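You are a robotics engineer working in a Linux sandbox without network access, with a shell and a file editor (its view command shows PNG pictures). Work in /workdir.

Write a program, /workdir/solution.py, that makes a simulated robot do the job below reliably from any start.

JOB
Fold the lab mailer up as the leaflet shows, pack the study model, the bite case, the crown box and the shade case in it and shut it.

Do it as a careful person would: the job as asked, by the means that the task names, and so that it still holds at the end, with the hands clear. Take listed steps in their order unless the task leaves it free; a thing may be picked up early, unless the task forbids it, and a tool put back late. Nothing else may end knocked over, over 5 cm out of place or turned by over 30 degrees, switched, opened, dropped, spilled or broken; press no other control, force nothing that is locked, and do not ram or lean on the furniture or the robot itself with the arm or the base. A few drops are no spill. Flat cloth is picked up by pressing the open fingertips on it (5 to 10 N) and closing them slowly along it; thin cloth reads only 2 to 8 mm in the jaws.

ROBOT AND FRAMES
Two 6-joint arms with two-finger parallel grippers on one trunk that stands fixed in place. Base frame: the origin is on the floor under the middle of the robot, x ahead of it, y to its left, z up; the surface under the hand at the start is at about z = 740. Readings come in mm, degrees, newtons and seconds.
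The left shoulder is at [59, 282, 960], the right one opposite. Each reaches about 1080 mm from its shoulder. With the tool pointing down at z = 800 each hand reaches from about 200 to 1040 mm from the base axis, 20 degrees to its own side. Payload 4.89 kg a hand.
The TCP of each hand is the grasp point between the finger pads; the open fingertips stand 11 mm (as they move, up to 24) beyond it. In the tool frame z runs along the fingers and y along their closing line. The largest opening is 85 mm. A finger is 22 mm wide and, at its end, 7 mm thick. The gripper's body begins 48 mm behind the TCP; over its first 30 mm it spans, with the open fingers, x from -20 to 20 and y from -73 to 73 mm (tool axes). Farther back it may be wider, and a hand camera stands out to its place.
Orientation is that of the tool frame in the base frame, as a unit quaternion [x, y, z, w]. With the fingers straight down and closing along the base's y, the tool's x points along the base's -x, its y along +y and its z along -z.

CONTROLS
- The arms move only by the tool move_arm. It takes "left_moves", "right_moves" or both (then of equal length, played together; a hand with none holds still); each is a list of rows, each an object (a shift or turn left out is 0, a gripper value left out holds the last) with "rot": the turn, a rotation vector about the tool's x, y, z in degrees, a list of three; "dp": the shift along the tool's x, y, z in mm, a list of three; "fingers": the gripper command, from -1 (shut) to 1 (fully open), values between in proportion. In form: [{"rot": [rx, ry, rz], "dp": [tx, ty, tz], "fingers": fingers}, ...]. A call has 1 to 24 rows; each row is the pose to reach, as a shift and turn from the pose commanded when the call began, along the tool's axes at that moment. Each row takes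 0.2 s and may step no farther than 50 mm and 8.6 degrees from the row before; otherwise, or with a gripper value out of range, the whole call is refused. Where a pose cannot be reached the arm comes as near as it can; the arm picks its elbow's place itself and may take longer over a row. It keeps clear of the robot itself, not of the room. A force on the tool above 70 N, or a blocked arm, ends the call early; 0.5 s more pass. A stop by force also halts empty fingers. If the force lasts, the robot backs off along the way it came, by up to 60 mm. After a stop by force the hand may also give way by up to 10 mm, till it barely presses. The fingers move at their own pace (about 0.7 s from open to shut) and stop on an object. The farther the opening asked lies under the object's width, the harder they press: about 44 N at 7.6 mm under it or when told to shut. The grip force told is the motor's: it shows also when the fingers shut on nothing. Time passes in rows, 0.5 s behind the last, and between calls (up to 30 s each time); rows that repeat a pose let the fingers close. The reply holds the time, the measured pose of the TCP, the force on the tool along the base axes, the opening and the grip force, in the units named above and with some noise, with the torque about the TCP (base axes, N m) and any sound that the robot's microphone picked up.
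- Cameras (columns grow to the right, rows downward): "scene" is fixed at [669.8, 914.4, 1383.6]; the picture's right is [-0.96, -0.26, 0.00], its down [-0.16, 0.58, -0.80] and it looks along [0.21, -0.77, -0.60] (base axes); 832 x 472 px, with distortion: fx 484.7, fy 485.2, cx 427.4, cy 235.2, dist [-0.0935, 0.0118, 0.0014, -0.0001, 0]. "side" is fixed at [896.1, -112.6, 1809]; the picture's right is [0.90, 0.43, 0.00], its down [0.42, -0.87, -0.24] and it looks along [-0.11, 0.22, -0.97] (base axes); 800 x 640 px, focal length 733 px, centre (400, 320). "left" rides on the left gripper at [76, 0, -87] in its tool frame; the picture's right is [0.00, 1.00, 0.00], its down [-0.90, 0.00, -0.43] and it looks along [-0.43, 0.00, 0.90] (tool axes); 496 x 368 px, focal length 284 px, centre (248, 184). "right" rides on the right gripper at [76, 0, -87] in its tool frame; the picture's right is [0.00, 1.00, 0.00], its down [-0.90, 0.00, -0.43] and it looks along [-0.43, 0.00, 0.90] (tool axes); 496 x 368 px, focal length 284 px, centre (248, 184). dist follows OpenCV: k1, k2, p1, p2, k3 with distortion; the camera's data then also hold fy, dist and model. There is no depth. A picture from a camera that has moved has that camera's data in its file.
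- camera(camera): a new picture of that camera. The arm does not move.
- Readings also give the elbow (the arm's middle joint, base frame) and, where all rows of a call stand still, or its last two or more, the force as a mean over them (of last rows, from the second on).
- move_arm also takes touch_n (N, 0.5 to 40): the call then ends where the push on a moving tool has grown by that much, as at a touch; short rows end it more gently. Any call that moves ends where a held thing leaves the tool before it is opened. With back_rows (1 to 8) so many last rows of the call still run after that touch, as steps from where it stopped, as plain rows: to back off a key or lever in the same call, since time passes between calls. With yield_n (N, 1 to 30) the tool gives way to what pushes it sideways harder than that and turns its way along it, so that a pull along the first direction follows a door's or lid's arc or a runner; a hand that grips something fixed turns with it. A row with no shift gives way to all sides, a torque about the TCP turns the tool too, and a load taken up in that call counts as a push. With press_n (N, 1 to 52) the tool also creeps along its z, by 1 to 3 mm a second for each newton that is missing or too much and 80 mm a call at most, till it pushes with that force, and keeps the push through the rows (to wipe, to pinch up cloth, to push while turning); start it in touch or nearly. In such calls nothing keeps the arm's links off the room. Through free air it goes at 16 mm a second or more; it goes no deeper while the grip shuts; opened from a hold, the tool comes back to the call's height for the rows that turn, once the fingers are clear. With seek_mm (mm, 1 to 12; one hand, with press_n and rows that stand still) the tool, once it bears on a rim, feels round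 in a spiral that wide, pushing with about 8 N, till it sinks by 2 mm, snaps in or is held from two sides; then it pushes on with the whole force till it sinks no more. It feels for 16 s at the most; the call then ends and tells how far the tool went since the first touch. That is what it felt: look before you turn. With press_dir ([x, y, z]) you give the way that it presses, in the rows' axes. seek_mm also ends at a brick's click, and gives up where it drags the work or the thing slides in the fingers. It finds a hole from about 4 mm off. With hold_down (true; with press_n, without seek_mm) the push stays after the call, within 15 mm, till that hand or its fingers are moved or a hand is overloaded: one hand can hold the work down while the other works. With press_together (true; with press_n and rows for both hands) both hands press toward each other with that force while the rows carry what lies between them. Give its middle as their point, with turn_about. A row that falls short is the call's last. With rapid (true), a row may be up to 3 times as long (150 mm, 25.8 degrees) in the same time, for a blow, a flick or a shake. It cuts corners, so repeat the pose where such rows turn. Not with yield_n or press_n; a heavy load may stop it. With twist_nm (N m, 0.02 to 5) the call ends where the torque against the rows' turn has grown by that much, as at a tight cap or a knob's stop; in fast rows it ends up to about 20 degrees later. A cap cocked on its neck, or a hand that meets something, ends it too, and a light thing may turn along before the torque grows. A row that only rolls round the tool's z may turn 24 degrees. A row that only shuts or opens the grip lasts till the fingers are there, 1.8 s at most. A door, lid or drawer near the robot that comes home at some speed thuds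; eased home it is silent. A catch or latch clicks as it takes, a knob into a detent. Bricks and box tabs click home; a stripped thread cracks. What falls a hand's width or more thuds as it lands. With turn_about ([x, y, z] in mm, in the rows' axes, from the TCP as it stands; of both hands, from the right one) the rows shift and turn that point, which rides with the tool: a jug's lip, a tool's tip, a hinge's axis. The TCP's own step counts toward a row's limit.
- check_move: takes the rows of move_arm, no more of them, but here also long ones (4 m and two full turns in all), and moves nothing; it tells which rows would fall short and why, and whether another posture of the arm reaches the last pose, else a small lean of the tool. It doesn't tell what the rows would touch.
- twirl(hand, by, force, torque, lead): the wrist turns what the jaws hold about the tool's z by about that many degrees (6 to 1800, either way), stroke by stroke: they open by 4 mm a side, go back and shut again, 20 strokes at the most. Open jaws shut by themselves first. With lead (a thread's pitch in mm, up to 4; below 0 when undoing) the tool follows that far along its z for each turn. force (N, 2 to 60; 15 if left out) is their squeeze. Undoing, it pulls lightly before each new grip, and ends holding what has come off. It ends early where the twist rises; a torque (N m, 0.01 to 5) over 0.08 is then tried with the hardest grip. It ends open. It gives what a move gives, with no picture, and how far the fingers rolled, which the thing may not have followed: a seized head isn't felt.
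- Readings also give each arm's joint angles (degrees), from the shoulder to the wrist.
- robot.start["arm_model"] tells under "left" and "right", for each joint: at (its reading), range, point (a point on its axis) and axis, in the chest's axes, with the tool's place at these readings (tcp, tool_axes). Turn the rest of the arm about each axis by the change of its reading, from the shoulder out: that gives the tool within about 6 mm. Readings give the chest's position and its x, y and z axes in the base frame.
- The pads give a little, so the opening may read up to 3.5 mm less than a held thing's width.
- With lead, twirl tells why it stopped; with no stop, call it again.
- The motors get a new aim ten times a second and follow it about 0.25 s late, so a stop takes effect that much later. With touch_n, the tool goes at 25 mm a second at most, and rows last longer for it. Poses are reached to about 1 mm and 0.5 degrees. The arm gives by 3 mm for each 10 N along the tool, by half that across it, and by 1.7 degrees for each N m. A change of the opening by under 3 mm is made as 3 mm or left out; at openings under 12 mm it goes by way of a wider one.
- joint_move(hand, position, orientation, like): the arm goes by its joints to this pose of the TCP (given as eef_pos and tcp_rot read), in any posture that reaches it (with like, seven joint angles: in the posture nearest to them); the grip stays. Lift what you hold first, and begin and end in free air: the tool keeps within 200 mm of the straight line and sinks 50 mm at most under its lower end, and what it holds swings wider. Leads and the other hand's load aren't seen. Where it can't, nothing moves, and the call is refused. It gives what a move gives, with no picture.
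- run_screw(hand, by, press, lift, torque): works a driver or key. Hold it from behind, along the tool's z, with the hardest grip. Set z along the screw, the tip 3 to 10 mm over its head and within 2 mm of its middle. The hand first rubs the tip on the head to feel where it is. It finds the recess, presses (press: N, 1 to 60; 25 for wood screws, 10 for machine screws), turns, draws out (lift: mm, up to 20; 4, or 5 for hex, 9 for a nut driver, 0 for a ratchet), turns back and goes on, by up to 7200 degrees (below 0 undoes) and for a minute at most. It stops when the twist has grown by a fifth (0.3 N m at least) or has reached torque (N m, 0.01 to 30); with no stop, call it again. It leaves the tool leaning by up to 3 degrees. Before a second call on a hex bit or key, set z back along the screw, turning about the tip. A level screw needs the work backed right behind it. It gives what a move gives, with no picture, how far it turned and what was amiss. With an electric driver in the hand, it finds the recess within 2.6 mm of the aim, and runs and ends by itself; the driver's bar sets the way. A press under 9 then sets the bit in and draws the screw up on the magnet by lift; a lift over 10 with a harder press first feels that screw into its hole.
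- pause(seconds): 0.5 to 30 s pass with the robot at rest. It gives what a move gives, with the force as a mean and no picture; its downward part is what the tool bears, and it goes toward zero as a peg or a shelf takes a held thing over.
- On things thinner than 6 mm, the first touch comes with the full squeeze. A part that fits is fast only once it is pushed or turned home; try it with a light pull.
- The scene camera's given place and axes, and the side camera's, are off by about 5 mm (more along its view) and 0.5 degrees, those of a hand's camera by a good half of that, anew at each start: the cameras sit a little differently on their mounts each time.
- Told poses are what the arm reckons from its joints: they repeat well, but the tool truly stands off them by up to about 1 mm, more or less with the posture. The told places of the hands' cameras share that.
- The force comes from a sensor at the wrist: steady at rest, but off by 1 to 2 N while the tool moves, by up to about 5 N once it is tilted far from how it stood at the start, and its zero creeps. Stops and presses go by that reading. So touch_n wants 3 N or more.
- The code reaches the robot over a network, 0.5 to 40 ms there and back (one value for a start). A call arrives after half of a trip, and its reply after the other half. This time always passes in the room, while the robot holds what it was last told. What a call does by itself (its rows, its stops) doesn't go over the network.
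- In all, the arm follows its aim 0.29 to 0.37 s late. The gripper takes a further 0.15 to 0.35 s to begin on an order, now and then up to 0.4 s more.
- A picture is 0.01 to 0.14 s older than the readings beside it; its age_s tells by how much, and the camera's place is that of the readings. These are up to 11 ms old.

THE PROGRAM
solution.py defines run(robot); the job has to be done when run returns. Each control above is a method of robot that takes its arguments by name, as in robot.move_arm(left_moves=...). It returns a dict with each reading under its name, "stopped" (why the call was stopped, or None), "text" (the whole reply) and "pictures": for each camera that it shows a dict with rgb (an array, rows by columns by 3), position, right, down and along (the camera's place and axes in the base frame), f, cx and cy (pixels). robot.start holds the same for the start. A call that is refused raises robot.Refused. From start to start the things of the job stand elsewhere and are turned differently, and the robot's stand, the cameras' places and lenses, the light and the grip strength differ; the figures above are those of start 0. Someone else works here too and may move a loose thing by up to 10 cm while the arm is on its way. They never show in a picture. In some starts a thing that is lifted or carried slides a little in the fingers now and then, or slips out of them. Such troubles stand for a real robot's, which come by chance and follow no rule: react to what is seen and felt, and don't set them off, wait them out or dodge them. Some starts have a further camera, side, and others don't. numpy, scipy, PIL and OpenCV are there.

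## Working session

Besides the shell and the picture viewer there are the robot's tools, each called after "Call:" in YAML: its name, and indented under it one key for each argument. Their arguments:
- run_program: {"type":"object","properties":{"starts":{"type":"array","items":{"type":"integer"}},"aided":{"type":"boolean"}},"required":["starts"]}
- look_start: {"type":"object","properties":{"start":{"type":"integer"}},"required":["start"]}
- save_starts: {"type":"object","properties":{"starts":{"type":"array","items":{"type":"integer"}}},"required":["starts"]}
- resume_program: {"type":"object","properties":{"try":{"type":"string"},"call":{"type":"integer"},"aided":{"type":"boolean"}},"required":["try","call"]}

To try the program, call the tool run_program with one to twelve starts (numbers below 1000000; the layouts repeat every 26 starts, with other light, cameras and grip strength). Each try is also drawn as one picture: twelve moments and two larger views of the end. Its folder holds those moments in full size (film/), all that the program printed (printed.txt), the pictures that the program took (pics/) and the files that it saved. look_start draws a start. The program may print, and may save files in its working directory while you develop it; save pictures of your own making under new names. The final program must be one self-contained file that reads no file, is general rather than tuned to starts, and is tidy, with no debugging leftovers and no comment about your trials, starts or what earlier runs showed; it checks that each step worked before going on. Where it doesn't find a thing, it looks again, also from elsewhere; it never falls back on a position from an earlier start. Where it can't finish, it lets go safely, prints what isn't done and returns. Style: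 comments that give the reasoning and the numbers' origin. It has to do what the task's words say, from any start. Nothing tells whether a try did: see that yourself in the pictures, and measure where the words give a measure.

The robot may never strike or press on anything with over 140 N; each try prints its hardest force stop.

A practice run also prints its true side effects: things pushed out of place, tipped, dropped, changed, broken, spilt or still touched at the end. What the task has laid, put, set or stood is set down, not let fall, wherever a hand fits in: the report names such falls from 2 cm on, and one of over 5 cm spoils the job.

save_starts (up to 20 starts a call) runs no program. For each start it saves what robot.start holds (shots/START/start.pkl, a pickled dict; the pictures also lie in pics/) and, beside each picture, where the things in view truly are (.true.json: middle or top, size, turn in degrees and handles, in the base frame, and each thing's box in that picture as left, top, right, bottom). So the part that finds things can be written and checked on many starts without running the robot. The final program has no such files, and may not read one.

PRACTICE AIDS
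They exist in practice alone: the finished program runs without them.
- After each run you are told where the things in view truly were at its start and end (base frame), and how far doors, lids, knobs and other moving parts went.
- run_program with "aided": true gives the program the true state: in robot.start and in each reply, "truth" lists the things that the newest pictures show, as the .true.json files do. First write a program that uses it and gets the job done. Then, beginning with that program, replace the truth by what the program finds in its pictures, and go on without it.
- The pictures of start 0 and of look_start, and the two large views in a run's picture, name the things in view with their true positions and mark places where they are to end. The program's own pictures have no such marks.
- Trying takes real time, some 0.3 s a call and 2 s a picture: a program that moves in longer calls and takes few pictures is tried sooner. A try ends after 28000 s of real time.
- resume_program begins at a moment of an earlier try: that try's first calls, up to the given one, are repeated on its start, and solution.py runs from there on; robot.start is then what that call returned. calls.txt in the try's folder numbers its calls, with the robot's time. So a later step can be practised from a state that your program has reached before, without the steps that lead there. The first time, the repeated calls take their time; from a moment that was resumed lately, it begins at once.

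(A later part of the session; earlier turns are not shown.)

View /workdir/runs/078_start193/film.png

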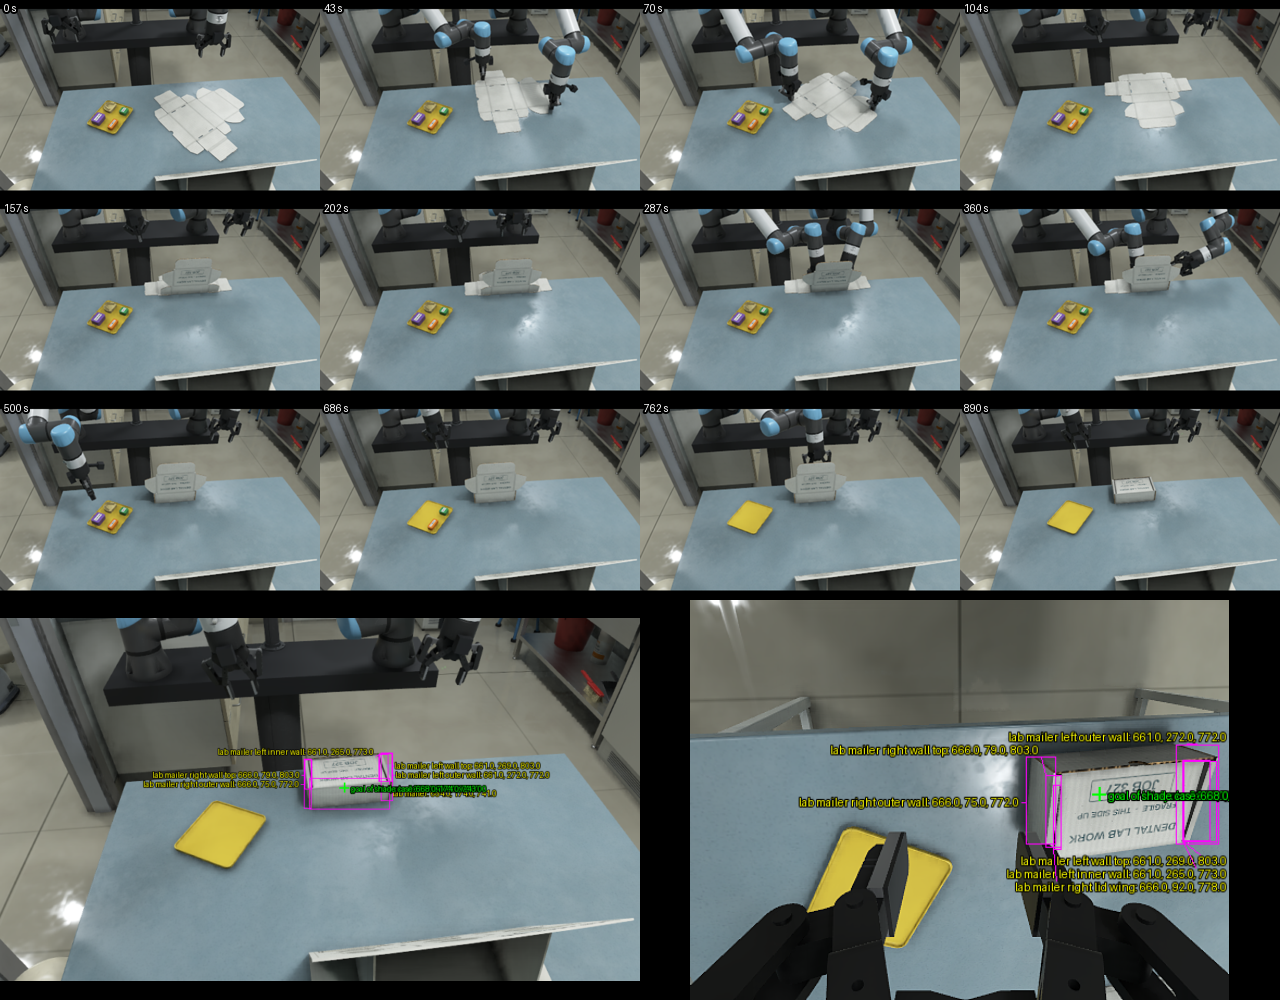

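```bash
cd /workdir; cmp solution.py runs/078_start204/solution.py && echo same; python - <<'EOF'
import cv2, glob, numpy as np
ims=[]
for n in range(193,205):
    f=sorted(glob.glob(f'runs/078_start{n}/pics/*.png'))[-1]
    im=cv2.imread(f)[30:260,100:400].copy(); cv2.putText(im,str(n),(4,18),0,.6,(0,0,255),2); ims.append(im)
cv2.imwrite('/tmp/ends.png',np.vstack([np.hstack(ims[i:i+4]) for i in (0,4,8)]))
EOF
```

```text
same
```

View /tmp/ends.png

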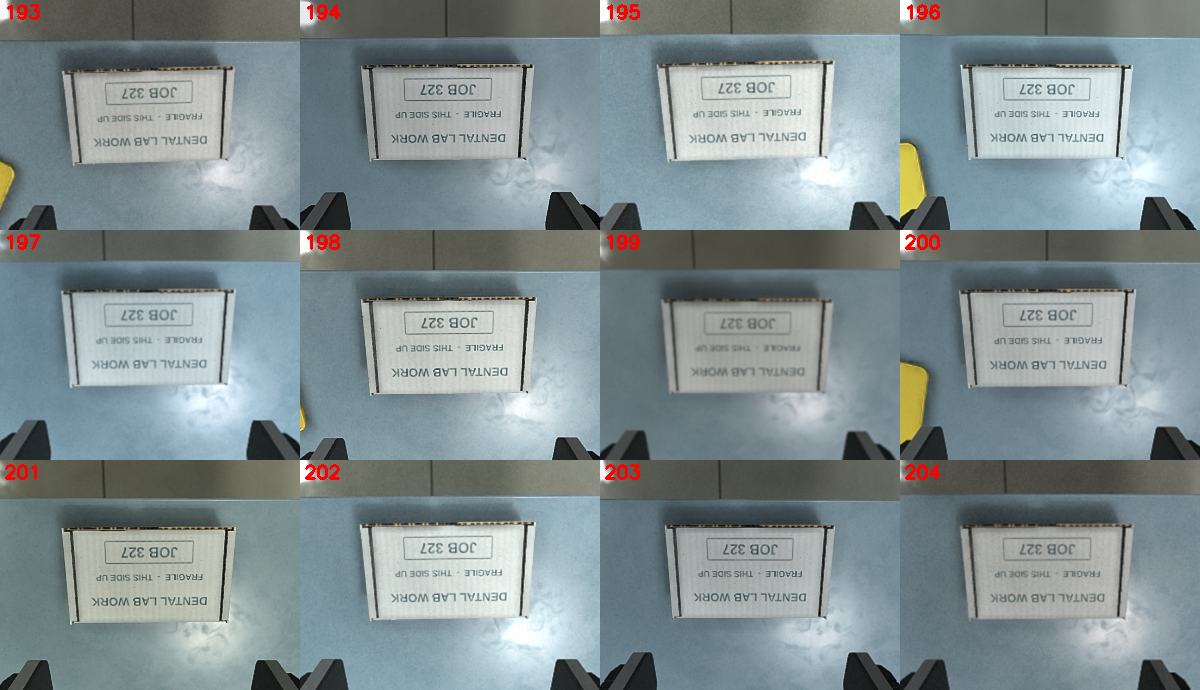

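```bash
cd /workdir && cmp solution.py runs/078_start204/solution.py && echo "identical to the tested file"; python -m py_compile solution.py && echo compiles; grep -n '^import\|^from\|print(' solution.py; grep -n -i 'truth\|pickle\|open(\|imread\|imwrite' solution.py; tail -qn1 runs/078_start*/printed.txt | sort | uniq -c
```

```text
identical to the tested file
compiles
12:import re
13:from itertools import product
15:import cv2
16:import numpy as np
17:from scipy.spatial.transform import Rotation
1498:            print(f"Looking again: {trouble}.")
1696:        print("The mailer is folded, packed and shut.")
1699:        print(f"Giving up: {trouble}. Not done: {'; '.join(title for title, _ in steps)}.")
1704:            print(f"The hands could not be cleared: {trouble}.")
     12 The mailer is folded, packed and shut.
```

```bash
cd /workdir && cmp solution.py dev/final_078.txt && echo identical && python3 -m py_compile solution.py && echo compiles && wc -l solution.py && grep -nE "open\(|pickle|np\.load|imread|imwrite|truth" solution.py | head
```

```text
identical
compiles
1704 solution.py
```

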